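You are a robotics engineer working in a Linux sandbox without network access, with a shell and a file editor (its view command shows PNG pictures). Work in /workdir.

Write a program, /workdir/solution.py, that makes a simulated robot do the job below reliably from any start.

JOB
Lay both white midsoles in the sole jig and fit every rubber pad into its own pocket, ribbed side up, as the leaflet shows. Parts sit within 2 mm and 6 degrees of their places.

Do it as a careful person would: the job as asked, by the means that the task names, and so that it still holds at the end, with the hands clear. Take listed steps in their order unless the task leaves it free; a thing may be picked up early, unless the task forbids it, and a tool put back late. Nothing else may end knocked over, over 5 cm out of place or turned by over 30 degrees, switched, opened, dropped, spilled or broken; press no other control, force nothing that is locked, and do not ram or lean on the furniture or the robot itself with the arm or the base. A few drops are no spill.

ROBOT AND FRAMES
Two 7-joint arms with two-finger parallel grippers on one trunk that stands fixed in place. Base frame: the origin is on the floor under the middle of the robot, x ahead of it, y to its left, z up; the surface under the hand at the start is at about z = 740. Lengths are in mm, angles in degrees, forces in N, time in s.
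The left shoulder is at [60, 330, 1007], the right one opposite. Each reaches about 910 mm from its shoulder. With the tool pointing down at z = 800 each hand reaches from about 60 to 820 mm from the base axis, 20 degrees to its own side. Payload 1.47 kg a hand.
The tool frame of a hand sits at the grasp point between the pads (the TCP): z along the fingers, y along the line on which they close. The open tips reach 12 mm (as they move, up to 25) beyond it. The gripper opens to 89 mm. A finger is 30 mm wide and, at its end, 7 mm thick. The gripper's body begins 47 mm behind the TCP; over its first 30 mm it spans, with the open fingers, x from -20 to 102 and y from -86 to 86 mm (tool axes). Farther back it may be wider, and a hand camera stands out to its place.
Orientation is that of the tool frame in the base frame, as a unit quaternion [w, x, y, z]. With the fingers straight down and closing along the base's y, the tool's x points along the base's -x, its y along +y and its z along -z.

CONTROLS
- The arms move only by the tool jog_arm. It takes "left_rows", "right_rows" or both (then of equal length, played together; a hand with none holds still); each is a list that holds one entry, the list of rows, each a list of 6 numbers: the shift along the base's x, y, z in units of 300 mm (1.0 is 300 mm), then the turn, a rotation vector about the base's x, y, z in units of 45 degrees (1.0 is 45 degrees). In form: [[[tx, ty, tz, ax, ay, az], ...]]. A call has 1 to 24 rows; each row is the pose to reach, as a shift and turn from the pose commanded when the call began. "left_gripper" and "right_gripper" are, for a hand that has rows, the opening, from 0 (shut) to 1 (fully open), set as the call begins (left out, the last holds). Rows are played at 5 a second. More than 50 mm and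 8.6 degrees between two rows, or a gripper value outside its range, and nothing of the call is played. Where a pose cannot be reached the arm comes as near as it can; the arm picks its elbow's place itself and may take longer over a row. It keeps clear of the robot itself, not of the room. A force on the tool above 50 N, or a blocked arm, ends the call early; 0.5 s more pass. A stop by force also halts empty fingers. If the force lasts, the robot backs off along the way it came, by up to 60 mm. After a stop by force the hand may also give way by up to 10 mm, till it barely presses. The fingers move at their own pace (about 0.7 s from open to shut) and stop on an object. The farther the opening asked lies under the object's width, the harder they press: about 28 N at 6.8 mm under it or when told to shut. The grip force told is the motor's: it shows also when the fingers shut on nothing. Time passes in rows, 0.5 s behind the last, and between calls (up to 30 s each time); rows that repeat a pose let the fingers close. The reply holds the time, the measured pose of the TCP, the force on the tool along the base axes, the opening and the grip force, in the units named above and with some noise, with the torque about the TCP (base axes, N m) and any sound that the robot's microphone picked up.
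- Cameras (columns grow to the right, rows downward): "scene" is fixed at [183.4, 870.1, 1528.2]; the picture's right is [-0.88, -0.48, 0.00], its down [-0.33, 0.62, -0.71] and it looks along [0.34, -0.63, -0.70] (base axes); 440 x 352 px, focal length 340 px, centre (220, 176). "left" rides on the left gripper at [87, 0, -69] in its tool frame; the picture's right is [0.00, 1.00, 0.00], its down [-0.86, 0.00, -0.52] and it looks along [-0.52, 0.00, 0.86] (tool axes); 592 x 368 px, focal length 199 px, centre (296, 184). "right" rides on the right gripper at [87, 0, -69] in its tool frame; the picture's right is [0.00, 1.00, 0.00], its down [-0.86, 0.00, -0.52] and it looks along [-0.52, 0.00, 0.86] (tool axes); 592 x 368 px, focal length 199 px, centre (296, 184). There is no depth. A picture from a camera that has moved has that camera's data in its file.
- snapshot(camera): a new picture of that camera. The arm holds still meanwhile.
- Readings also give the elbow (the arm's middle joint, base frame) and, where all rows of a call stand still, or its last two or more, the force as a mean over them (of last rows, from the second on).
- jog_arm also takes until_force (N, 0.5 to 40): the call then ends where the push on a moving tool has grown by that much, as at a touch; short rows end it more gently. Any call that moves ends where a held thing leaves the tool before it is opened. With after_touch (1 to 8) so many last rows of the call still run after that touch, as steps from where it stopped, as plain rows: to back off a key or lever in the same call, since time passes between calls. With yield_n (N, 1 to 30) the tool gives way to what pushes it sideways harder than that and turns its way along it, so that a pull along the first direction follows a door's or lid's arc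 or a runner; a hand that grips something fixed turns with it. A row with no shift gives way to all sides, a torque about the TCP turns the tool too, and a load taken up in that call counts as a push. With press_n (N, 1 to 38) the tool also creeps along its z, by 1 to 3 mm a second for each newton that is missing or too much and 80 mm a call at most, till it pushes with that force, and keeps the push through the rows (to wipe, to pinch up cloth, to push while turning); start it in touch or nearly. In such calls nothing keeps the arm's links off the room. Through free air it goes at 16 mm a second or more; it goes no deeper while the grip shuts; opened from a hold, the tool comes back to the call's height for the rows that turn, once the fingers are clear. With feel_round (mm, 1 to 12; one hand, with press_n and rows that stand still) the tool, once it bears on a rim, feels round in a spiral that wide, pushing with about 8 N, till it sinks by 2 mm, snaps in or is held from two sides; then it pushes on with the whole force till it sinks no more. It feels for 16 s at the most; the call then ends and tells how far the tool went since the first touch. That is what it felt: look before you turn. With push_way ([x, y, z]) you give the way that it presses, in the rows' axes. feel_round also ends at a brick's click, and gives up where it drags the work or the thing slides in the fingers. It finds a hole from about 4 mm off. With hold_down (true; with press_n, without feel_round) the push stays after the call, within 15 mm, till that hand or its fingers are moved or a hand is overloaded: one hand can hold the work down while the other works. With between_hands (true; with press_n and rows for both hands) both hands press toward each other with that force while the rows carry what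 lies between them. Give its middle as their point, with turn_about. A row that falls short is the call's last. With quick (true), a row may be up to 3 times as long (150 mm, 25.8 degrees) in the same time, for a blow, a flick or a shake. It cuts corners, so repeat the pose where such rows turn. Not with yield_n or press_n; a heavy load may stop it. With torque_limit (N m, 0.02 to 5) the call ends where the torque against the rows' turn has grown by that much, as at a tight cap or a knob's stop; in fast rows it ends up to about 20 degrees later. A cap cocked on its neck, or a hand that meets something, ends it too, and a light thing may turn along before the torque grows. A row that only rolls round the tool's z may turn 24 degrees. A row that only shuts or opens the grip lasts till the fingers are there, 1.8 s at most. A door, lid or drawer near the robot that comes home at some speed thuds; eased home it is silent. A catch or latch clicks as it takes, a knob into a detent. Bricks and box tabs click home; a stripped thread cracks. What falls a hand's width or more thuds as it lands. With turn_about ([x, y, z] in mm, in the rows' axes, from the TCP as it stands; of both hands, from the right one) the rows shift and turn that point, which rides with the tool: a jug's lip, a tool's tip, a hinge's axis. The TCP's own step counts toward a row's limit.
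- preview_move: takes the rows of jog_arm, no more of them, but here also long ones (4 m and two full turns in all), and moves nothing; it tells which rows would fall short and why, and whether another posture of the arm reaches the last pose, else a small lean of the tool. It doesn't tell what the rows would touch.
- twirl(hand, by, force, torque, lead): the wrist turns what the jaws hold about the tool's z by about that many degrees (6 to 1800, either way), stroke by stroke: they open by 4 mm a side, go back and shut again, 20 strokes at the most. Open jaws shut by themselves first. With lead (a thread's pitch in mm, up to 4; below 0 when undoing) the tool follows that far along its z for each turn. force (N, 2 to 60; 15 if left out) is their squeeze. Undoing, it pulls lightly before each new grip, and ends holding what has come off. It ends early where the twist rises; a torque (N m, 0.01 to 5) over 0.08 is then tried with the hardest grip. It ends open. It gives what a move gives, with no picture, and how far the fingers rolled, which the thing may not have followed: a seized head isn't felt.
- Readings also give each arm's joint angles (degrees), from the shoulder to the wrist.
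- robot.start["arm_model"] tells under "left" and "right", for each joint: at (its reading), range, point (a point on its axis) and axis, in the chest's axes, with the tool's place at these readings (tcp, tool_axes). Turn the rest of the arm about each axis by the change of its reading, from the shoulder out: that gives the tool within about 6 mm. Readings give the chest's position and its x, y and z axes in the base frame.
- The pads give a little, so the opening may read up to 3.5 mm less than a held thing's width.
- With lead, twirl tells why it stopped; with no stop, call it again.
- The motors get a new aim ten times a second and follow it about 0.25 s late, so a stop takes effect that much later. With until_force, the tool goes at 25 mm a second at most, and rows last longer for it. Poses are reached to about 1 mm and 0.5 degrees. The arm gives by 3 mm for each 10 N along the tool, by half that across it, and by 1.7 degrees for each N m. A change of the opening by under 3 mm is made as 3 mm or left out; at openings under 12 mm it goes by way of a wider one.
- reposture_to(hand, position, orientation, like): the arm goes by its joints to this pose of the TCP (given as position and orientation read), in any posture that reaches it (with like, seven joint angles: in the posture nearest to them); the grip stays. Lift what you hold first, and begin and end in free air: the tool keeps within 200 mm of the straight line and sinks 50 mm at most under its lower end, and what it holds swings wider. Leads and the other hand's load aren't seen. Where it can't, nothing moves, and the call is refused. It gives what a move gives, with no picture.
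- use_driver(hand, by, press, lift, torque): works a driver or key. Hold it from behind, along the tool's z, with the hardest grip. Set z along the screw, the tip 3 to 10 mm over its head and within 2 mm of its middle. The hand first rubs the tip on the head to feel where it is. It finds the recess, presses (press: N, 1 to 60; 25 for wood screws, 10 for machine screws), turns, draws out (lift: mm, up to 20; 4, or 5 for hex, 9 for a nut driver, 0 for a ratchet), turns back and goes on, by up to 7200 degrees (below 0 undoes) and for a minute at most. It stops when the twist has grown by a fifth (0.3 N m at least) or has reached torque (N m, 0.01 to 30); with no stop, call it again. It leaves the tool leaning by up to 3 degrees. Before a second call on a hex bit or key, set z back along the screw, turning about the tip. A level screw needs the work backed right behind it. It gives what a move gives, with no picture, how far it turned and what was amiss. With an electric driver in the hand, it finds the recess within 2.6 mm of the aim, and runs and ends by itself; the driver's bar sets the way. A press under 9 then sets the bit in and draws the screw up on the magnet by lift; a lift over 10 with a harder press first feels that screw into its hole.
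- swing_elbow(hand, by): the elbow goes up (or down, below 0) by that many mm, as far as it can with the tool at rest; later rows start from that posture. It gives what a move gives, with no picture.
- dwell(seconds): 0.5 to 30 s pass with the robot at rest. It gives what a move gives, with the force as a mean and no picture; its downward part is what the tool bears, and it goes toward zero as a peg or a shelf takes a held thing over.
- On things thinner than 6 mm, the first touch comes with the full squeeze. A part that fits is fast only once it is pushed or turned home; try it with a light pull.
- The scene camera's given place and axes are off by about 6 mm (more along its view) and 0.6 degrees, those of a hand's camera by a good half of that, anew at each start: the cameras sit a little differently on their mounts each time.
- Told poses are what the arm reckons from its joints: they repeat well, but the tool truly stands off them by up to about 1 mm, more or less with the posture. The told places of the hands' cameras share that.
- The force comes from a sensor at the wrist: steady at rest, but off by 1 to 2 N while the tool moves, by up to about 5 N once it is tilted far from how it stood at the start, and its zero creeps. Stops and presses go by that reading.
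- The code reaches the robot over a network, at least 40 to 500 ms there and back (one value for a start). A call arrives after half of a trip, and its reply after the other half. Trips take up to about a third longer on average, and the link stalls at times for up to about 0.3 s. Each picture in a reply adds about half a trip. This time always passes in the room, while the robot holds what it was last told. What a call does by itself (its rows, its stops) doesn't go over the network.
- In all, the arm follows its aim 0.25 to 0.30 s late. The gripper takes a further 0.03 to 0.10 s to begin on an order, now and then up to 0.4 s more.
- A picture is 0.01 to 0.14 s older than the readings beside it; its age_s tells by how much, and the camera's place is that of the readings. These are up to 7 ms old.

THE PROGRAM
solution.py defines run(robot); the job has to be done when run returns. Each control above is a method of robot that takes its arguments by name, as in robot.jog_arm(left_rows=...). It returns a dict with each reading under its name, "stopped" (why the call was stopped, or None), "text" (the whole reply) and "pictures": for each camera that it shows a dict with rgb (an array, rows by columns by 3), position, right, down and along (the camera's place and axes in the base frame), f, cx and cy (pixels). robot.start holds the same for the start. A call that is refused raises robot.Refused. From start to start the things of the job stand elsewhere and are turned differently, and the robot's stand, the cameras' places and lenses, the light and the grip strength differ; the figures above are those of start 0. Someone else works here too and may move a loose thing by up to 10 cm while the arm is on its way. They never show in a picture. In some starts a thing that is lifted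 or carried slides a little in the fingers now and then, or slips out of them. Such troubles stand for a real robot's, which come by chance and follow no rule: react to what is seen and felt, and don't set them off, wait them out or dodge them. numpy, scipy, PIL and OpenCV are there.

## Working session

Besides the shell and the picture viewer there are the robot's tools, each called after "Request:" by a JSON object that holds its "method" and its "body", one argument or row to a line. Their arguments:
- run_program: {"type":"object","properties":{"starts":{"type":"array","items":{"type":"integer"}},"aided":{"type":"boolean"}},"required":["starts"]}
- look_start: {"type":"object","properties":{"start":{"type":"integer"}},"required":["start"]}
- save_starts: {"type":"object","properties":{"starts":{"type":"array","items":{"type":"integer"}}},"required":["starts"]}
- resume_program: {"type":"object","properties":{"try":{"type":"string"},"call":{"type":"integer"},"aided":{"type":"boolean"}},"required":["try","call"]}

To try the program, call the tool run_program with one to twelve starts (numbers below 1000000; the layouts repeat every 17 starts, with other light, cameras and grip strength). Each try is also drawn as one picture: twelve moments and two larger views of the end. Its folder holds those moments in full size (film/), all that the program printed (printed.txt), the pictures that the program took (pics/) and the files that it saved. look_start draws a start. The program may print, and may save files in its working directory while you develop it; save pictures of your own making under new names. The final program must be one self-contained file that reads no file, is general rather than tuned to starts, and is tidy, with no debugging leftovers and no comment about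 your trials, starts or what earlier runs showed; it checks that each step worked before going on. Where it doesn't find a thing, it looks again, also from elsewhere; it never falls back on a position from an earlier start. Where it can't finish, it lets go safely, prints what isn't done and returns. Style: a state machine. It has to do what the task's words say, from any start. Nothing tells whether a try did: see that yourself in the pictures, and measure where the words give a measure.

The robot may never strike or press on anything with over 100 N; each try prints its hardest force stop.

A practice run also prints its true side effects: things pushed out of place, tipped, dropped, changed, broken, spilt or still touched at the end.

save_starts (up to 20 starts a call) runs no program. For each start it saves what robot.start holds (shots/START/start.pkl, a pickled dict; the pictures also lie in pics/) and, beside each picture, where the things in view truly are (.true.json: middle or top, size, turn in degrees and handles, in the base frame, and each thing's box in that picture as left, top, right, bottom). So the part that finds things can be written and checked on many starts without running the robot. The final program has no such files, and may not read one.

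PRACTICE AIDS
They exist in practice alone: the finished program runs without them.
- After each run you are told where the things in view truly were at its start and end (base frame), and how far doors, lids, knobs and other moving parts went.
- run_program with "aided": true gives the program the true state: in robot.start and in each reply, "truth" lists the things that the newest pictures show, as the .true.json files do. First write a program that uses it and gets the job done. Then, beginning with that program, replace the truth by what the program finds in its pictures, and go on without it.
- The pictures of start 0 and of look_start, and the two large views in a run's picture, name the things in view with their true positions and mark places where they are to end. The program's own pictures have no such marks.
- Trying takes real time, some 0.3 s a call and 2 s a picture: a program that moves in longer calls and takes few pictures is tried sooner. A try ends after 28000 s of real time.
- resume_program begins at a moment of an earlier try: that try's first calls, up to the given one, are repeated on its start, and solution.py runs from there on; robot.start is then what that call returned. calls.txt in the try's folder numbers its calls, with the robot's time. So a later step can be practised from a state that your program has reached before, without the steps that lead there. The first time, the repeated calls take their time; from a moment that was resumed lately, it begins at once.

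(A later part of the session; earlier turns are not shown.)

Request:
{"method": "run_program", "body": {
  "starts": [34,35,36,37],
  "aided": true
}}

```text
start 34: the program ran to its end; ended at 1677 s after 770 calls; force stops 0; side effects: none; picture: runs/032_start34/film.png
truly, at the start (base frame, mm): sole jig middle [590.0, 160.0, 753.0], turned -90.0 degrees; midsole middle [596.0, 399.0, 749.0], turned -91.0 degrees; heel pad middle [743.0, 335.0, 745.0], turned 177.0 degrees; arch plate middle [451.0, 467.0, 745.0], turned -98.0 degrees; inner ball pad middle [855.0, -191.0, 745.0], turned -113.0 degrees; outer ball pad middle [522.0, 590.0, 745.0], turned 97.0 degrees; flex pad middle [681.0, -231.0, 745.0], turned 11.0 degrees; toe pad middle [536.0, 523.0, 745.0], turned -37.0 degrees; midsole middle [615.0, -32.0, 749.0], turned -97.0 degrees; heel pad middle [706.0, -142.0, 745.0], turned -112.0 degrees; arch plate middle [457.0, -59.0, 745.0], turned -91.0 degrees; inner ball pad middle [750.0, 405.0, 745.0], turned 122.0 degrees; outer ball pad middle [778.0, -110.0, 745.0], turned 101.0 degrees; flex pad middle [322.0, 522.0, 745.0], turned 160.0 degrees; toe pad middle [485.0, -160.0, 745.0], turned 137.0 degrees
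truly, at the end (base frame, mm): sole jig middle [590.0, 160.0, 753.0], turned -90.0 degrees; midsole middle [591.0, 214.0, 761.0], turned -90.0 degrees; heel pad middle [515.0, 216.0, 770.0], turned -90.0 degrees; arch plate middle [572.0, 220.0, 770.0], turned -90.0 degrees; inner ball pad middle [629.0, 197.0, 770.0], turned -90.0 degrees; outer ball pad middle [621.0, 233.0, 770.0], turned -90.0 degrees; flex pad middle [652.0, 214.0, 770.0], turned -90.0 degrees; toe pad middle [675.0, 215.0, 770.0], turned -90.0 degrees; midsole middle [592.0, 106.0, 761.0], turned -90.0 degrees; heel pad middle [515.0, 103.0, 770.0], turned -90.0 degrees; arch plate middle [572.0, 100.0, 770.0], turned -90.0 degrees; inner ball pad middle [629.0, 124.0, 770.0], turned -90.0 degrees; outer ball pad middle [620.0, 86.0, 770.0], turned -89.0 degrees; flex pad middle [652.0, 105.0, 770.0], turned -90.0 degrees; toe pad middle [676.0, 107.0, 770.0], turned -89.0 degrees
[84] carry: the left  (INJECTED)
[93] found sole True astray True at [591.0, 214.0, 761.0] tilt 0 in 12s; truth
[107] carry: the left  (INJECTED)
[115] found arch True astray False at [527.0, 307.0, 745.0] tilt 0 in 3s; truth
[148] carry: the right  (INJECTED)
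[159] found arch True astray False at [489.0, -4.0, 745.0] tilt 0 in 3s; truth
[226] carry: the left  (INJECTED)
[234] found heel True astray True at [529.0, 227.0, 776.0] tilt 8 in 3s; truth
[251] found heel True astray False at [540.0, 340.0, 745.0] tilt 0 in 4s; truth
[263] carry: the left  (INJECTED)
[271] found heel True astray True at [518.0, 286.0, 751.0] tilt 21 in 4s; truth
[288] found heel True astray False at [521.0, 339.0, 745.0] tilt 0 in 4s; truth
[358] carry: the right  (INJECTED)
[367] found outer True astray False at [653.0, 24.0, 745.0] tilt 0 in 3s; truth
[436] carry: the left  (INJECTED)
[444] found inner True astray True at [631.0, 165.0, 772.0] tilt 8 in 2s; truth
[453] carry: the left  (INJECTED)
[461] found inner True astray True at [613.0, 169.0, 765.0] tilt 41 in 3s; truth
[467] rescue: the left  (short of its goal)
[474] found inner True astray True at [597.0, 166.0, 766.0] tilt 87 in 2s; truth
[491] found inner True astray True at [597.0, 337.0, 753.0] tilt 90 in 3s; truth
[502] found inner True astray False at [606.0, 352.0, 745.0] tilt 0 in 3s; truth
[534] aim: the inner has slid in the fingers
[572] carry: the left  (INJECTED)
[581] found toe True astray True at [602.0, -28.0, 745.0] tilt 180 in 3s; truth
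[590] carry: the right  (INJECTED)
[600] found toe True astray False at [601.0, 5.0, 745.0] tilt 0 in 3s; truth
[658] carry: the left  (INJECTED)
[667] found flex True astray True at [374.0, 420.0, 748.0] tilt 90 in 3s; truth
[676] found flex True astray True at [362.0, 423.0, 745.0] tilt 180 in 3s; truth
[682] carry: the place for the flex is out of reach
[687] carry: the left  (INJECTED)
[696] found flex True astray False at [394.0, 444.0, 745.0] tilt 0 in 4s; truth
[770] All parts are in their places.

start 35: the program ran to its end; ended at 1773 s after 734 calls; force stops 0; side effects: none; picture: runs/032_start35/film.png
truly, at the start (base frame, mm): sole jig middle [590.0, 10.0, 753.0], turned -90.0 degrees; midsole middle [562.0, 200.0, 749.0], turned -79.0 degrees; heel pad middle [715.0, 206.0, 745.0], turned -13.0 degrees; arch plate middle [702.0, 308.0, 745.0], turned 170.0 degrees; inner ball pad middle [619.0, -333.0, 745.0], turned -120.0 degrees; outer ball pad middle [597.0, 344.0, 745.0], turned 62.0 degrees; flex pad middle [704.0, -361.0, 745.0], turned 23.0 degrees; toe pad middle [363.0, 187.0, 745.0], turned 69.0 degrees; midsole middle [611.0, -176.0, 749.0], turned -95.0 degrees; heel pad middle [765.0, -276.0, 745.0], turned 96.0 degrees; arch plate middle [550.0, -283.0, 745.0], turned -58.0 degrees; inner ball pad middle [442.0, 354.0, 745.0], turned -91.0 degrees; outer ball pad middle [755.0, -11.0, 745.0], turned 160.0 degrees; flex pad middle [768.0, 319.0, 745.0], turned -79.0 degrees; toe pad middle [889.0, -348.0, 745.0], turned 83.0 degrees; heel lift middle [500.0, 528.0, 743.0], turned -88.0 degrees
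truly, at the end (base frame, mm): sole jig middle [590.0, 10.0, 753.0], turned -90.0 degrees; midsole middle [593.0, 64.0, 761.0], turned -90.0 degrees; heel pad middle [517.0, 66.0, 770.0], turned -90.0 degrees; arch plate middle [574.0, 70.0, 770.0], turned -89.0 degrees; inner ball pad middle [631.0, 47.0, 770.0], turned -90.0 degrees; outer ball pad middle [622.0, 83.0, 770.0], turned -90.0 degrees; flex pad middle [654.0, 64.0, 770.0], turned -90.0 degrees; toe pad middle [678.0, 63.0, 770.0], turned -90.0 degrees; midsole middle [593.0, -45.0, 761.0], turned -90.0 degrees; heel pad middle [517.0, -46.0, 770.0], turned -90.0 degrees; arch plate middle [574.0, -50.0, 770.0], turned -90.0 degrees; inner ball pad middle [631.0, -27.0, 770.0], turned -90.0 degrees; outer ball pad middle [623.0, -63.0, 770.0], turned -89.0 degrees; flex pad middle [654.0, -45.0, 770.0], turned -90.0 degrees; toe pad middle [678.0, -44.0, 770.0], turned -90.0 degrees; heel lift middle [500.0, 528.0, 743.0], turned -88.0 degrees
[92] carry: the left  (INJECTED)
[101] found sole True astray True at [592.0, 64.0, 761.0] tilt 0 in 13s; truth
[117] carry: the left  (INJECTED)
[126] found arch True astray False at [617.0, 145.0, 745.0] tilt 0 in 2s; truth
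[154] carry: the right  (INJECTED)
[165] found arch True astray False at [534.0, 162.0, 745.0] tilt 0 in 3s; truth
[326] carry: the left  (INJECTED)
[334] found inner True astray True at [618.0, 2.0, 765.0] tilt 48 in 2s; truth
[344] carry: the right  (INJECTED)
[355] found inner True astray True at [589.0, 14.0, 758.0] tilt 2 in 2s; truth
[378] found inner True astray True at [581.0, 190.0, 745.0] tilt 180 in 3s; truth
[400] found inner True astray True at [576.0, 230.0, 753.0] tilt 90 in 2s; truth
[411] found inner True astray False at [594.0, 231.0, 745.0] tilt 0 in 3s; truth
[442] carry: the left  (INJECTED)
[453] found toe True astray True at [444.0, 161.0, 745.0] tilt 180 in 3s; truth
[477] found toe True astray True at [425.0, 169.0, 752.0] tilt 90 in 3s; truth
[490] found toe True astray False at [419.0, 182.0, 745.0] tilt 0 in 3s; truth
[503] carry: the left  (INJECTED)
[511] found toe True astray True at [456.0, 167.0, 745.0] tilt 180 in 3s; truth
[531] found toe True astray True at [463.0, 193.0, 748.0] tilt 90 in 3s; truth
[541] found toe True astray False at [453.0, 186.0, 745.0] tilt 0 in 4s; truth
[628] carry: the left  (INJECTED)
[639] found flex True astray True at [657.0, 56.0, 779.0] tilt 65 in 3s; truth
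[657] found flex True astray True at [657.0, 190.0, 748.0] tilt 90 in 3s; truth
[667] found flex True astray True at [669.0, 197.0, 745.0] tilt 180 in 4s; truth
[674] carry: the left  (INJECTED)
[682] found flex True astray False at [683.0, 197.0, 745.0] tilt 0 in 4s; truth
[734] All parts are in their places.

start 36: the program ran to its end; ended at 1166 s after 585 calls; force stops 0; side effects: none; picture: runs/032_start36/film.png
truly, at the start (base frame, mm): sole jig middle [590.0, 110.0, 753.0], turned -90.0 degrees; midsole middle [590.0, 302.0, 749.0], turned -93.0 degrees; heel pad middle [636.0, 399.0, 745.0], turned 22.0 degrees; arch plate middle [522.0, 514.0, 745.0], turned -96.0 degrees; inner ball pad middle [380.0, 127.0, 745.0], turned 28.0 degrees; outer ball pad middle [743.0, 338.0, 745.0], turned -128.0 degrees; flex pad middle [563.0, -281.0, 745.0], turned -7.0 degrees; toe pad middle [600.0, 543.0, 745.0], turned 37.0 degrees; midsole middle [478.0, -93.0, 749.0], turned -89.0 degrees; heel pad middle [409.0, -247.0, 745.0], turned -34.0 degrees; arch plate middle [635.0, -132.0, 745.0], turned -57.0 degrees; inner ball pad middle [750.0, 424.0, 745.0], turned 42.0 degrees; outer ball pad middle [757.0, -161.0, 745.0], turned 38.0 degrees; flex pad middle [327.0, 282.0, 745.0], turned 147.0 degrees; toe pad middle [893.0, -174.0, 745.0], turned -143.0 degrees
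truly, at the end (base frame, mm): sole jig middle [590.0, 110.0, 753.0], turned -90.0 degrees; midsole middle [593.0, 164.0, 761.0], turned -90.0 degrees; heel pad middle [517.0, 166.0, 770.0], turned -90.0 degrees; arch plate middle [574.0, 170.0, 770.0], turned -90.0 degrees; inner ball pad middle [631.0, 146.0, 770.0], turned -91.0 degrees; outer ball pad middle [623.0, 183.0, 770.0], turned -90.0 degrees; flex pad middle [653.0, 165.0, 770.0], turned -90.0 degrees; toe pad middle [677.0, 163.0, 770.0], turned -91.0 degrees; midsole middle [593.0, 56.0, 761.0], turned -90.0 degrees; heel pad middle [517.0, 54.0, 770.0], turned -90.0 degrees; arch plate middle [574.0, 50.0, 770.0], turned -90.0 degrees; inner ball pad middle [630.0, 74.0, 770.0], turned -90.0 degrees; outer ball pad middle [621.0, 37.0, 770.0], turned -89.0 degrees; flex pad middle [654.0, 56.0, 770.0], turned -89.0 degrees; toe pad middle [677.0, 57.0, 770.0], turned -90.0 degrees
[77] approach: the sole is no longer where it was
[92] carry: the left  (INJECTED)
[101] found sole True astray True at [592.0, 56.0, 760.0] tilt 0 in 15s; truth
[118] carry: the right  (INJECTED)
[129] found arch True astray False at [609.0, -50.0, 745.0] tilt 0 in 2s; truth
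[161] carry: the left  (INJECTED)
[169] found arch True astray False at [557.0, 263.0, 745.0] tilt 0 in 3s; truth
[220] carry: the right  (INJECTED)
[229] found heel True astray True at [516.0, 54.0, 771.0] tilt 5 in 4s; truth
[305] carry: the left  (INJECTED)
[314] found inner True astray False at [433.0, 129.0, 745.0] tilt 0 in 3s; truth
[346] carry: the left  (INJECTED)
[354] found toe True astray True at [676.0, 163.0, 771.0] tilt 5 in 3s; truth
[391] carry: the left  (INJECTED)
[399] found toe True astray True at [648.0, -40.0, 752.0] tilt 90 in 3s; truth
[417] found toe True astray True at [655.0, -73.0, 752.0] tilt 90 in 3s; truth
[429] found toe True astray True at [671.0, -79.0, 745.0] tilt 180 in 3s; truth
[448] found toe True astray True at [680.0, -76.0, 745.0] tilt 180 in 3s; truth
[467] found toe True astray True at [660.0, -89.0, 752.0] tilt 90 in 3s; truth
[477] found toe True astray False at [671.0, -103.0, 745.0] tilt 0 in 3s; truth
[509] carry: the right  (INJECTED)
[518] found flex True astray False at [520.0, -194.0, 745.0] tilt 0 in 4s; truth
[532] carry: the left  (INJECTED)
[542] found flex True astray True at [653.0, 164.0, 770.0] tilt 4 in 3s; truth
[585] All parts are in their places.

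start 37: the program ran to its end; ended at 1885 s after 769 calls; force stops 0; side effects: none; picture: runs/032_start37/film.png
truly, at the start (base frame, mm): sole jig middle [590.0, 160.0, 753.0], turned -90.0 degrees; midsole middle [608.0, 340.0, 749.0], turned -94.0 degrees; heel pad middle [595.0, 474.0, 745.0], turned 156.0 degrees; arch plate middle [489.0, 475.0, 745.0], turned 17.0 degrees; inner ball pad middle [812.0, -92.0, 745.0], turned 128.0 degrees; outer ball pad middle [355.0, 389.0, 745.0], turned 25.0 degrees; flex pad middle [710.0, -132.0, 745.0], turned 2.0 degrees; toe pad middle [613.0, 601.0, 745.0], turned 69.0 degrees; midsole middle [497.0, -30.0, 749.0], turned -86.0 degrees; heel pad middle [713.0, -208.0, 745.0], turned -59.0 degrees; arch plate middle [494.0, -136.0, 745.0], turned -95.0 degrees; inner ball pad middle [448.0, 589.0, 745.0], turned -67.0 degrees; outer ball pad middle [425.0, -147.0, 745.0], turned 134.0 degrees; flex pad middle [785.0, 516.0, 745.0], turned 152.0 degrees; toe pad middle [608.0, -170.0, 745.0], turned -93.0 degrees
truly, at the end (base frame, mm): sole jig middle [590.0, 160.0, 753.0], turned -90.0 degrees; midsole middle [593.0, 214.0, 761.0], turned -90.0 degrees; heel pad middle [517.0, 216.0, 770.0], turned -90.0 degrees; arch plate middle [574.0, 219.0, 770.0], turned -90.0 degrees; inner ball pad middle [631.0, 196.0, 770.0], turned -91.0 degrees; outer ball pad middle [622.0, 233.0, 770.0], turned -91.0 degrees; flex pad middle [654.0, 214.0, 770.0], turned -90.0 degrees; toe pad middle [677.0, 214.0, 770.0], turned -90.0 degrees; midsole middle [593.0, 106.0, 761.0], turned -90.0 degrees; heel pad middle [518.0, 104.0, 770.0], turned -90.0 degrees; arch plate middle [575.0, 100.0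, 770.0], turned -90.0 degrees; inner ball pad middle [631.0, 123.0, 770.0], turned -90.0 degrees; outer ball pad middle [623.0, 86.0, 770.0], turned -89.0 degrees; flex pad middle [654.0, 105.0, 770.0], turned -91.0 degrees; toe pad middle [677.0, 106.0, 770.0], turned -90.0 degrees
[84] carry: the left  (INJECTED)
[93] found sole True astray True at [592.0, 106.0, 760.0] tilt 0 in 15s; truth
[101] approach: the arch is no longer where it was
[104] locate: no arch where one was expected
[140] carry: the right  (INJECTED)
[149] found arch True astray False at [563.0, 0.0, 745.0] tilt 0 in 3s; truth
[181] carry: the left  (INJECTED)
[189] found arch True astray False at [547.0, 302.0, 745.0] tilt 0 in 3s; truth
[316] carry: the left  (INJECTED)
[326] found inner True astray True at [592.0, 164.0, 758.0] tilt 2 in 3s; truth
[336] carry: the left  (INJECTED)
[345] found inner False astray True at [596.0, 290.0, 745.0] tilt 0 in 2s; truth
[345] search: the inner that fell is not to be seen
[376] found inner True astray True at [575.0, 148.0, 759.0] tilt 8 in 2s; truth
[397] found inner True astray False at [580.0, -20.0, 745.0] tilt 0 in 2s; truth
[426] found inner True astray False at [812.0, -92.0, 745.0] tilt 0 in 3s; truth
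[529] carry: the left  (INJECTED)
[538] found flex True astray True at [778.0, 515.0, 745.0] tilt 180 in 4s; truth
[544] rescue: the flex is not between the fingers as it should be
[554] found flex True astray True at [801.0, 508.0, 745.0] tilt 180 in 4s; truth
[571] found flex True astray True at [741.0, 501.0, 745.0] tilt 180 in 3s; truth
[588] found flex True astray True at [740.0, 502.0, 745.0] tilt 180 in 3s; truth
[604] found flex True astray True at [740.0, 502.0, 745.0] tilt 180 in 2s; truth
[610] rescue: the flex is not between the fingers as it should be
[619] found flex True astray True at [775.0, 502.0, 745.0] tilt 180 in 4s; truth
[636] found flex True astray True at [740.0, 501.0, 745.0] tilt 180 in 3s; truth
[657] found flex True astray False at [715.0, 491.0, 745.0] tilt 0 in 4s; truth
[674] carry: the left  (INJECTED)
[684] found flex True astray True at [663.0, 170.0, 779.0] tilt 2 in 3s; truth
[700] found flex True astray False at [661.0, 341.0, 745.0] tilt 0 in 3s; truth
[769] All parts are in their places.
```

```bash
cd /workdir && ls && wc -l src/*.py && cat build.py ed.py
```

```text
a.txt
avg.py
b.txt
ba1.py
bak
build.py
colstat.py
core.py
dbg.py
dev.py
drops.py
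ed.py
episodes.pkl
exp_rec.py
geo.py
jig_outline.pkl
lg.py
lib0.py
lib1.py
m1.png
m2.png
mounts.pkl
o0.txt
o1.txt
pad_avg.pkl
pics
pins.npy
play.py
pockets.pkl
polys.py
res.py
runs
shots
sole_avg.npy
solution.py
src
srch.py
st.py
start0
t0.py
t1.py
t10.py
t11.py
t12.py
t13.py
t14.py
t15.py
t16.py
t17.py
t18.py
t19.py
t2.py
t20.py
t21.py
t22.py
t23.py
t24.py
t25.py
t26.py
t3.py
t30.py
t31.py
t32.py
t33.py
t34.py
t35.py
t4.py
t40.py
t41.py
t42.py
t43.py
t44.py
t45.py
t46.py
t47.py
t5.py
t6.py
t7.py
t8.py
t9.py
tab.py
v0.png
v1.png
v2.png
v3.png
v4.png
v5.png
v6.png
v7.png
v8.png
v9.py
viz.py
   258 src/a_model.py
   176 src/b_vision.py
   195 src/c_arm.py
   166 src/d_room.py
   361 src/e_find.py
   224 src/f_plan.py
   668 src/g_job.py
  2048 total
import sys,glob
parts=sorted(glob.glob('/workdir/src/[a-h]_*.py'))
core=''.join(open(p).read() for p in parts)
open('/workdir/core.py','w').write(core)
if len(sys.argv)>1:
    extra=''.join(open(p).read() for p in sys.argv[1:] if p!='final')
    open('/workdir/solution.py','w').write(core+extra)
def sub(path,a,b,n=1):
    s=open(path).read(); assert s.count(a)>=1,(path,a); assert n!=1 or s.count(a)==1,(path,a,s.count(a)); open(path,'w').write(s.replace(a,b))
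A,B,C,D,E,F,G=['src/'+n+'.py' for n in 'a_model b_vision c_arm d_room e_find f_plan g_job'.split()]
```

```bash
cd /workdir && cat src/a_*.py src/b_*.py
```

```text
"""Lays both midsoles in the sole jig and fits the twelve rubber pads, in the leaflet's order.

Lengths are in mm, angles in degrees. The place of a thing is [x, y, z of its foot, yaw, tilt about x, tilt about y].
"""
from collections import Counter, namedtuple
from copy import copy
from functools import lru_cache
from itertools import product

import cv2
import numpy as np
from scipy.ndimage import gaussian_filter1d
from scipy.optimize import least_squares
from scipy.spatial.distance import cdist
from scipy.spatial.transform import Rotation

# ---------------------------------------------------------------- the parts

# Seen from above with the toe toward +y; side -1 is the mirror image. Polygons run clockwise.
SOLE = [(4.7, 104.8), (14.7, 102.9), (23.3, 97.4), (30.4, 90.1), (35.3, 81.2), (38.1, 71.4), (39.3, 61.2),
        (39.8, 51.0), (38.8, 40.9), (36.4, 31.0), (32.3, 21.7), (26.7, 13.1), (22.5, 3.8), (20.3, -6.2),
        (18.9, -16.3), (19.3, -26.5), (21.7, -36.4), (23.9, -46.3), (24.9, -56.5), (25.7, -66.7), (25.2, -76.9),
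        (22.0, -86.6), (16.6, -95.2), (8.8, -101.8), (-0.9, -104.9), (-10.8, -102.6), (-18.9, -96.4),
        (-24.7, -88.0), (-28.1, -78.4), (-29.3, -68.3), (-29.4, -58.1), (-29.6, -47.9), (-29.7, -37.6),
        (-29.9, -27.4), (-30.3, -17.2), (-31.9, -7.2), (-33.9, 2.8), (-36.4, 12.7), (-38.9, 22.6), (-39.8, 32.8),
        (-39.8, 43.0), (-39.4, 53.2), (-36.8, 63.0), (-32.6, 72.4), (-27.5, 81.2), (-21.1, 89.2), (-13.3, 95.7),
        (-4.9, 101.6)]
POCKETS = {
    'arch': [(-16.12, -41.43), (-22.16, 3.51), (10.72, 3.5), (4.66, -41.37)],
    'heel': [(-9.89, -98.91), (-20.07, -89.35), (-23.66, -71.84), (-22.62, -52.44), (19.23, -52.45),
             (20.18, -71.82), (16.63, -89.36), (6.47, -99.02)],
    'outer': [(-31.05, 11.21), (-34.96, 26.84), (-35.16, 39.15), (-3.29, 46.93), (-3.25, 18.14)],
    'inner': [(0.88, 19.21), (0.8, 48.11), (34.72, 56.49), (34.05, 41.78), (29.35, 26.34)],
    'toe': [(-29.48, 66.64), (-23.24, 79.29), (-15.99, 87.81), (2.92, 100.08), (8.8, 99.92), (16.58, 96.49),
            (26.33, 87.93), (29.67, 81.21)],
    'flex': [(-35.05, 43.19), (-34.84, 53.26), (-32.25, 61.83), (31.49, 77.7), (34.55, 60.54)]}
GROOVE_AT = {'arch': -2.15, 'heel': -58.45, 'outer': 38.4, 'inner': 46.95, 'toe': 93.15, 'flex': 69.85}
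GROOVE_PITCH = 6.0
# Colour as a share of the table's.
COLOURS = {'arch': (0.25, 0.39, 0.71), 'heel': (0.21, 0.21, 0.21), 'outer': (0.52, 0.525, 0.545),
           'inner': (0.97, 0.49, 0.21), 'toe': (0.72, 0.25, 0.23), 'flex': (0.23, 0.52, 0.51)}
PLATE_COLOUR, SOLE_COLOUR, POCKET_COLOUR = (0.50, 0.56, 0.63), (1.14, 1.09, 1.03), (0.77, 0.69, 0.54)
# The grip (x, y, line of closing) with which the fingers have room at the part's seat.
SEAT_GRIPS = {'sole': (-4.0, -17.0, 0), 'arch': (-5.7, -19.0, 90), 'heel': (-1.7, -75.7, 90),
              'outer': (-18.3, 29.0, 103.9), 'inner': (16.8, 37.7, 103.9), 'toe': (4.0, 86.5, 103.9),
              'flex': (-0.3, 60.5, 103.9)}
ORDER = ('sole', 'arch', 'heel', 'outer', 'inner', 'toe', 'flex')
JIG_SIZE, JIG_HEIGHT, JIG_BED, PIN_HEIGHT, PIN_RADIUS = (230.0, 250.0), 12.0, (-54.24, 1.62), 14.0, 4.0
PINS = [(-23.1, 97.75), (-78.0, 93.6), (-10.1, 46.9), (-98.3, 41.3), (-77.8, -96.25), (-33.6, -96.25)]
SOLE_HEIGHT, POCKET_DEPTH, PAD_HEIGHT, RIB_HEIGHT, PAD_PLAY, PAD_CORNER = 18.0, 5.0, 10.0, 1.2, 0.55, 1.8
LEAFLET_WIDTH, LEAFLET_DEPTH, LEAFLET_HEIGHT, LEAFLET_LEAN = 420.0, 193.0, 265.0, 63.0
LEAFLET_PATCHES = [[(-92, 35), (-65, 131), (43, 113), (18, 15)], [(79, 15), (79, 120), (174, 120), (174, 15)],
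                   [(-190, 168), (-175, 231), (-102, 220), (-119, 156)]]
RED, BLUE, GREY = np.array([1.0, 0, 0]), np.array([0, 0, 1.0]), np.full(3, 1 / 3)
SIDES, ALIKE = (1, -1), ('arch', 'heel')


def heading(angle):
    return np.array([np.cos(np.radians(angle)), np.sin(np.radians(angle))])


def bearing(vector):
    return np.degrees(np.arctan2(vector[1], vector[0]))


def wrap(angle):
    return (angle + 180) % 360 - 180


def turned(points, angle):
    c, s = heading(angle)
    return np.asarray(points, float) @ np.array([[c, s], [-s, c]])


def at_height(points, z):
    return np.column_stack([points, np.broadcast_to(z, len(points))])


def rotation(vector):
    return cv2.Rodrigues(np.radians(np.array(vector, float)))[0]


def attitude(place):
    return rotation((0, 0, place[3])) @ rotation((place[4], place[5], 0))


def to_world(place, points):
    return np.asarray(points, float) @ attitude(place).T + place[:3]


def place_from(origin, axes):
    *_, z, w = Rotation.from_matrix(axes).as_quat()
    yaw = wrap(2 * bearing((w, z)))
    return np.r_[origin, yaw, Rotation.from_matrix(rotation((0, 0, -yaw)) @ axes).as_rotvec(degrees=True)[:2]]


def flat_place(xy, z, yaw):
    return np.array([xy[0], xy[1], z, yaw, 0.0, 0.0])


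def shifted(place, xy, z):
    """The level place at xy and z in the frame of another."""
    return flat_place(place[:2] + turned(xy, place[3]), place[2] + z, place[3])


def tilt_of(place):
    return float(np.linalg.norm(place[4:]))


def apart(place, other):
    """The level distance and the turn between two places."""
    return np.linalg.norm(place[:2] - other[:2]), abs(wrap(place[3] - other[3]))


def box(half_x, half_y):
    return np.array([(-half_x, -half_y), (-half_x, half_y), (half_x, half_y), (half_x, -half_y)], float)


def mirrored(polygon, side):
    return (np.array(polygon, float) * (side, 1))[::side]


def side_normals(polygon):
    along = np.roll(polygon, -1, 0) - polygon
    return along[:, ::-1] * (-1, 1) / np.linalg.norm(along, axis=1)[:, None]


def grown(polygon, by):
    after = side_normals(polygon)
    before = np.roll(after, 1, 0)
    return polygon + by * (before + after) / (1 + (before * after).sum(1))[:, None]


def rounded(polygon, radius):
    after = side_normals(polygon)
    points = []
    for centre, first, last in zip(grown(polygon, -radius), np.roll(after, 1, 0), after):
        sweep = wrap(bearing(last) - bearing(first))
        steps = np.linspace(0, sweep, 2 + int(abs(sweep) / 25))
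        points += [centre + radius * heading(bearing(first) + step) for step in steps]
    return np.array(points)


def along_outline(polygon, spacing, corner_gap=0.0):
    """Evenly spaced points on a polygon, and their outward normals."""
    ends = np.r_[0, np.cumsum(np.linalg.norm(np.roll(polygon, -1, 0) - polygon, axis=1))]
    way = np.arange(spacing / 2, ends[-1], spacing)
    edge = np.searchsorted(ends, way) - 1
    keep = np.minimum(way - ends[edge], ends[edge + 1] - way) >= corner_gap
    closed = np.vstack([polygon, polygon[:1]])
    points = np.column_stack([np.interp(way, ends, closed[:, k]) for k in (0, 1)])
    return points[keep], side_normals(polygon)[edge[keep]]


def depth_inside(polygon, points):
    """How far each point lies inside the polygon (negative outside)."""
    contour = np.asarray(polygon, np.float32)
    return np.array([cv2.pointPolygonTest(contour, (float(x), float(y)), True) for x, y in points])


def hull_of(points):
    return cv2.convexHull(np.asarray(points, np.float32), clockwise=True)[:, 0].astype(float)


def gap_outside(polygon, points):
    """How far each point keeps off the convex hull of a polygon, at least (negative inside)."""
    hull = hull_of(polygon)
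    normals = side_normals(hull)
    return (points[:, :2] @ normals.T - (hull * normals).sum(1)).max(1)


# An edge to be looked for in a picture. look: 'rise' or 'fall' of brightness along the normals, or a 'light' or
# 'dark' line. Where a wall faces the camera, the edge shows at the height `foot`.
Edge = namedtuple('Edge', 'points normals z foot channel look')
Grip = namedtuple('Grip', 'point line width skew')


class Shape:
    """One kind of part, in its own frame: what it looks like and how it is held."""

    def __init__(self, kind, side):
        self.kind, self.side = kind, side
        self.seat = np.zeros(2)
        {'jig': self._jig, 'sole': self._sole}.get(kind, self._pad)()
        self.radius = np.linalg.norm(self.outline, axis=1).max()

    def _jig(self):
        self.outline, self.height = box(JIG_SIZE[0] / 2, JIG_SIZE[1] / 2), JIG_HEIGHT
        self.rim = Edge(*along_outline(self.outline, 3, 5), JIG_HEIGHT, 0, RED, 'rise')
        self.pins = [pin + box(PIN_RADIUS, PIN_RADIUS) for side in SIDES for pin in mirrored(PINS, side)]
        self.beds = {side: mirrored(np.add(SOLE, JIG_BED), side) for side in SIDES}
        self.lines = {side: Edge(*along_outline(bed, 2.5), JIG_HEIGHT, JIG_HEIGHT, RED, 'light')
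                      for side, bed in self.beds.items()}
        self.edges = [self.rim, *self.lines.values()]
        self.shades = [(self.outline, -0.5), *((grown(bed, by), by / 1.8) for bed in self.beds.values() for by in (0.9, -0.9))]

    def _sole(self):
        self.outline, self.height = mirrored(SOLE, self.side), SOLE_HEIGHT
        self.seat = np.multiply(JIG_BED, (self.side, 1))
        self.pockets = {kind: mirrored(pocket, self.side) for kind, pocket in POCKETS.items()}
        self.rim = Edge(*along_outline(self.outline, 2.5), SOLE_HEIGHT, SOLE_HEIGHT, BLUE, 'fall')
        self.lips = {kind: Edge(*along_outline(pocket, 2, 1.5), SOLE_HEIGHT, SOLE_HEIGHT, BLUE, 'rise')
                     for kind, pocket in self.pockets.items()}
        self.edges = [self.rim, *self.lips.values()]
        self.shades = [(self.outline, 0.4), *((pocket, -0.2) for pocket in self.pockets.values())]
        self.grips = [self._seat_grip(np.zeros(2))]

    def _pad(self):
        pocket = mirrored(POCKETS[self.kind], self.side)
        self.seat = (pocket.min(0) + pocket.max(0)) / 2
        self.outline, self.height = rounded(grown(pocket - self.seat, -PAD_PLAY), PAD_CORNER), PAD_HEIGHT
        colour = np.array(COLOURS[self.kind])
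        dim, self.vivid = np.eye(3)[[colour.argmin(), colour.argmax()]] if np.ptp(colour) > 0.1 else (1.5 * GREY, GREY)
        self.against_table = dim - 0.5 * self.vivid
        rows = (GROOVE_AT[self.kind] - self.seat[1]) % GROOVE_PITCH + GROOVE_PITCH * np.arange(-5, 5)
        points = np.array(list(product(np.arange(-36.0, 36.0), rows)))
        between_ribs = np.minimum(*[depth_inside(self.outline, points + (0, dy)) for dy in (-2, 2)]) > 1.3
        grooves = points[between_ribs]
        shoulder = PAD_HEIGHT - RIB_HEIGHT
        self.rim = Edge(*along_outline(self.outline, 0.8), shoulder, 0, self.against_table, 'rise')
        middle = PAD_HEIGHT - RIB_HEIGHT / 2
        self.ribs = Edge(grooves, np.tile([0.0, 1.0], (len(grooves), 1)), middle, middle, self.vivid, 'dark')
        self.edges = [self.rim]  # the ribs do not show to a camera that looks along them at a slant
        self.shades = [(point + box(0.5, 0.9), -1.0) for point in grooves]
        self.grips = [self._seat_grip(self.seat), *(grip for grip in map(self._free_grip, range(0, 180, 6)) if grip.skew < 27)]

    def _seat_grip(self, origin):
        x, y, line = SEAT_GRIPS[self.kind]
        point, line = np.array([x * self.side, y]) - origin, line * self.side
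        local = turned(along_outline(self.outline, 0.5)[0] - point, -line)
        across = local[np.abs(local[:, 1]) < 15, 0]
        return Grip(point + heading(line) * (across.min() + across.max()) / 2, line, np.ptp(across), 0.0)

    def _free_grip(self, line):
        """The grip along this line; skew is how far the spots that the jaws meet are from facing each other."""
        across, along = turned(along_outline(self.outline, 0.5)[0], -line).T
        spots = along[across < across.min() + 0.8], along[across > across.max() - 0.8]
        begin, end = max(spot.min() for spot in spots), min(spot.max() for spot in spots)
        point = turned([(across.min() + across.max()) / 2, (begin + end) / 2], line)
        return Grip(point, line, np.ptp(across), max(0.0, bearing((np.ptp(across), begin - end))))

    def footprint(self, place):
        return place[:2] + turned(self.outline, place[3])

    def solid(self, place, foot=0.0):
        return to_world(place, np.vstack([at_height(self.outline, foot), at_height(self.outline, self.height)]))

    def middle(self, place):
        return to_world(place, (0, 0, self.height / 2))

    def place_around(self, middle, axes):
        return place_from(middle - axes[:, 2] * self.height / 2, axes)


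@lru_cache(maxsize=None)
def shape_of(kind, side=1):
    return Shape(kind, side)


# ---------------------------------------------------------------- seeing

Fit = namedtuple('Fit', 'place quality count misfit')
# Points of a model, the pixels where they were found, the pixel normals, how clear each is, pixels per mm, polarity.
Trace = namedtuple('Trace', 'points pixels across weight scale rise')


def fill(mask, polygon, value):
    cv2.fillPoly(mask, [np.round(np.clip(polygon, -2e4, 2e4) * 16).astype(np.int32)], value, cv2.LINE_8, 4)


def blur(image, sigma):
    return cv2.GaussianBlur(image, (0, 0), sigma)


class Sheet:
    """A level square raster in the base frame; columns run along x, rows along y."""

    def __init__(self, centre, half, z, cell):
        self.cell, self.z, self.size = cell, z, 2 * int(half / cell) + 1
        self.origin = np.asarray(centre[:2], float) - cell * (self.size // 2)

    def points(self):
        x, y = np.meshgrid(*(start + self.cell * np.arange(self.size) for start in self.origin))
        return np.dstack([x, y, np.full_like(x, self.z)])

    def cells(self, xy):
        return (np.asarray(xy) - self.origin) / self.cell

    def xy(self, column, row):
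        return self.origin + self.cell * np.array([column, row], float)

    def values(self, raster, points):
        cells = np.clip(np.round(self.cells(points[..., :2])), 0, self.size - 1).astype(int)
        return raster[cells[..., 1], cells[..., 0]]


class View:
    """A picture with its camera, corrected for how the camera sits on its mount."""

    def __init__(self, picture, told, mount):
        self.rgb = picture['rgb'].astype(np.float32)
        self.free = np.ones(self.rgb.shape[:2], np.uint8)
        self.focal, self.middle = picture['f'], np.array([picture['cx'], picture['cy']]) - 0.5
        self.told = told
        self.eye, self.axes = self.camera(mount)

    def camera(self, mount):
        eye, axes = self.told
        return eye + mount[:3] @ axes, rotation(mount[3:]) @ axes

    def local(self, points):
        return (points - self.eye) @ self.axes.T

    def project(self, points):
        local = self.local(points)
        return self.middle + self.focal * local[..., :2] / np.maximum(local[..., 2:], 1.0)

    def hide(self, solid, margin=2):
        """Marks what a convex solid covers as not to be used."""
        cover = np.zeros_like(self.free)
        fill(cover, hull_of(self.project(solid)), 1)
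        self.free = self.free & (cv2.dilate(cover, np.ones((2 * margin + 1,) * 2, np.uint8)) == 0)

    def sample(self, pixels):
        grid = np.clip(pixels, -9, 9999).astype(np.float32)
        values = cv2.remap(self.rgb, grid, None, cv2.INTER_CUBIC, borderMode=cv2.BORDER_REPLICATE)
        return np.maximum(values, 1.0), cv2.remap(self.free, grid, None, cv2.INTER_NEAREST) > 0

    def from_above(self, sheet, slant=62):
        """The picture laid onto a level sheet, and where it is valid."""
        points = sheet.points()
        values, valid = self.sample(self.project(points))
        steep = np.linalg.norm(points[..., :2] - self.eye[:2], axis=2) < (self.eye[2] - sheet.z) * np.tan(np.radians(slant))
        return values, valid & steep

    def trace(self, edges, place, reach):
        """Looks for edges within reach of where they should be."""
        return Trace(*map(np.concatenate, zip(*(self._trace(edge, place, reach) for edge in edges))))

    def _trace(self, edge, place, reach):
        normals = at_height(edge.normals, 0) @ attitude(place).T
        facing = ((self.eye - to_world(place, at_height(edge.points, edge.z))) * normals).sum(1) > 0
        points = at_height(edge.points, np.where(facing, edge.foot, edge.z))
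        world = to_world(place, points)
        pixels = self.project(world)
        tangent = self.project(world + np.cross(attitude(place)[:, 2], normals) * 0.2) - pixels
        across = tangent[:, ::-1] * (1, -1) / (np.linalg.norm(tangent, axis=1)[:, None] + 1e-9)
        scale = ((self.project(world + normals * 0.2) - pixels) * across).sum(1) / 0.2
        across, scale = across * np.sign(scale)[:, None], np.abs(scale)
        limit = np.clip(reach * scale, 1.2, 20)
        steps = np.arange(-np.ceil(limit.max()) - 4, np.ceil(limit.max()) + 4.1, 0.25)
        colours, valid = self.sample(pixels[:, None] + steps[:, None] * across[:, None])
        values = colours @ edge.channel / colours.mean((1, 2))[:, None]
        rise = np.full(len(points), {'rise': 1.0, 'fall': -1.0}.get(edge.look, 0.0))
        if rise.any():
            answer = gaussian_filter1d(values, 3.0, order=1) * 8 * rise[:, None]
        else:
            sigma = 4 * np.clip(0.6 * np.median(scale), 0.8, 2)
            answer = gaussian_filter1d(values, sigma, order=2) * sigma ** 2 * (2 if edge.look == 'dark' else -2)
        spread = np.abs(steps) / limit[:, None]
        best = np.where(spread <= 1, answer * (1 - 0.4 * spread ** 2), -9).argmax(1)
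        before, peak, after = (answer[np.arange(len(best)), best + k] for k in (-1, 0, 1))
        offset = steps[best] + 0.25 * np.clip((after - before) / (2 * np.maximum(2 * peak - before - after, 1e-9)), -1, 1)
        seen = (valid | (np.abs(steps) > np.minimum(limit, 3)[:, None] + 1)).all(1) & valid[np.arange(len(best)), best]
        weight = np.clip((peak - 0.015) / 0.05, 0, 1)
        return [part[seen] for part in (points, pixels + offset[:, None] * across, across, weight, scale, rise)]


def fit_edges(views, edges, start, spread, reaches, turn=0.0):
    """Moves a model from start until its edges meet those in the pictures.

    spread is the doubt in each number of the place, with x and y turned by `turn`. Blur makes dark things look a
    little larger or smaller; that swell, in pixels, is found along with the place.
    """
    ways = np.diag(np.maximum([*spread, 0.4], 1e-4))
    ways[:2, :2] = turned(ways[:2, :2], turn)
    first, steps = np.r_[start, 0.0], np.zeros(7)

    def gaps(found, at):
        return np.concatenate([((view.project(to_world(at[:6], trace.points)) - trace.pixels) * trace.across).sum(1)
                               + at[6] * trace.rise for view, trace in zip(views, found)])

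    for reach in (*reaches, None):
        guess = first + steps @ ways
        found = [view.trace(edges, guess[:6], reach or 2.2) for view in views]
        weight, scale = np.concatenate([(trace.weight, trace.scale) for trace in found], 1)
        if weight.sum() < 12:
            return Fit(guess[:6], 0.0, len(weight), 9.0)
        for _ in range(3 if reach else 0):
            guess = first + steps @ ways
            gap = gaps(found, guess)
            slope = np.column_stack([(gaps(found, guess + 0.01 * way) - gap) / 0.01 for way in ways])
            trust = weight / (1 + (gap / np.maximum(0.3 * reach * scale, 0.4)) ** 2) * 100 / weight.sum()
            steps = steps - np.linalg.solve(slope.T @ (slope * trust[:, None]) + np.eye(7), slope.T @ (trust * gap) + steps)
    gap = np.abs(gaps(found, guess)) / np.maximum(scale, 1.3)
    return Fit(guess[:6], float(np.mean((gap < 0.6) & (weight > 0.3))), len(gap),
               float(np.average(np.minimum(gap, 1.2) ** 2, weights=weight)))


def band_pass(image, valid, fine, coarse):
    mask = valid.astype(np.float32)
    return mask * (blur(image * mask, fine) / (blur(mask, fine) + 1e-6)
                   - blur(image * mask, coarse) / (blur(mask, coarse) + 1e-6))


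@lru_cache(maxsize=None)
def pattern(shape, cell, coarse):
    """How a part looks from above after band_pass, and the area that counts; drawn four times finer."""
    sheet = Sheet((0, 0), shape.radius + 4 * coarse, 0, cell / 4)
    image, area = np.zeros((2, sheet.size, sheet.size), np.float32)
    for polygon, shade in shape.shades:
        fill(image, sheet.cells(polygon), shade)
    fill(area, sheet.cells(shape.outline), 1)
    area = cv2.dilate(area, cv2.getStructuringElement(cv2.MORPH_ELLIPSE, (2 * int(1.2 * coarse / sheet.cell) + 1,) * 2))
    return (blur(image, 3.5) - blur(image, coarse / sheet.cell)) * area, area


def match(image, valid, shape, sheet, yaws, coarse):
    """Slides and turns a part's pattern over an image on the sheet: (score, place) for each yaw, the best first."""
    image = np.clip(band_pass(image.astype(np.float32), valid, 0.7, coarse / sheet.cell), -0.25, 0.25)
    fine, area = pattern(shape, sheet.cell, coarse)
    half = int((shape.radius + 1.5 * coarse) / sheet.cell)
    results = []
    for yaw in yaws:
        c, s = 4 * heading(yaw)
        warp = np.array([[c, s, len(fine) // 2 - half * (c + s)], [-s, c, len(fine) // 2 - half * (c - s)]])
        kernel, support = (cv2.warpAffine(part, warp, (2 * half + 1,) * 2, flags=cv2.INTER_LINEAR | cv2.WARP_INVERSE_MAP)
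                           for part in (fine, area))
        energy = cv2.filter2D(image ** 2 + 1e-4, -1, support, borderType=cv2.BORDER_CONSTANT)
        score = cv2.filter2D(image, -1, kernel, borderType=cv2.BORDER_CONSTANT)
        score /= np.sqrt(np.maximum(energy, 1e-4 * support.sum()) * (kernel ** 2).sum())
        _, best, _, cell = cv2.minMaxLoc(score)
        results.append((best, flat_place(sheet.xy(*cell), sheet.z - shape.height, yaw)))
    return sorted(results, key=lambda result: -result[0])
```

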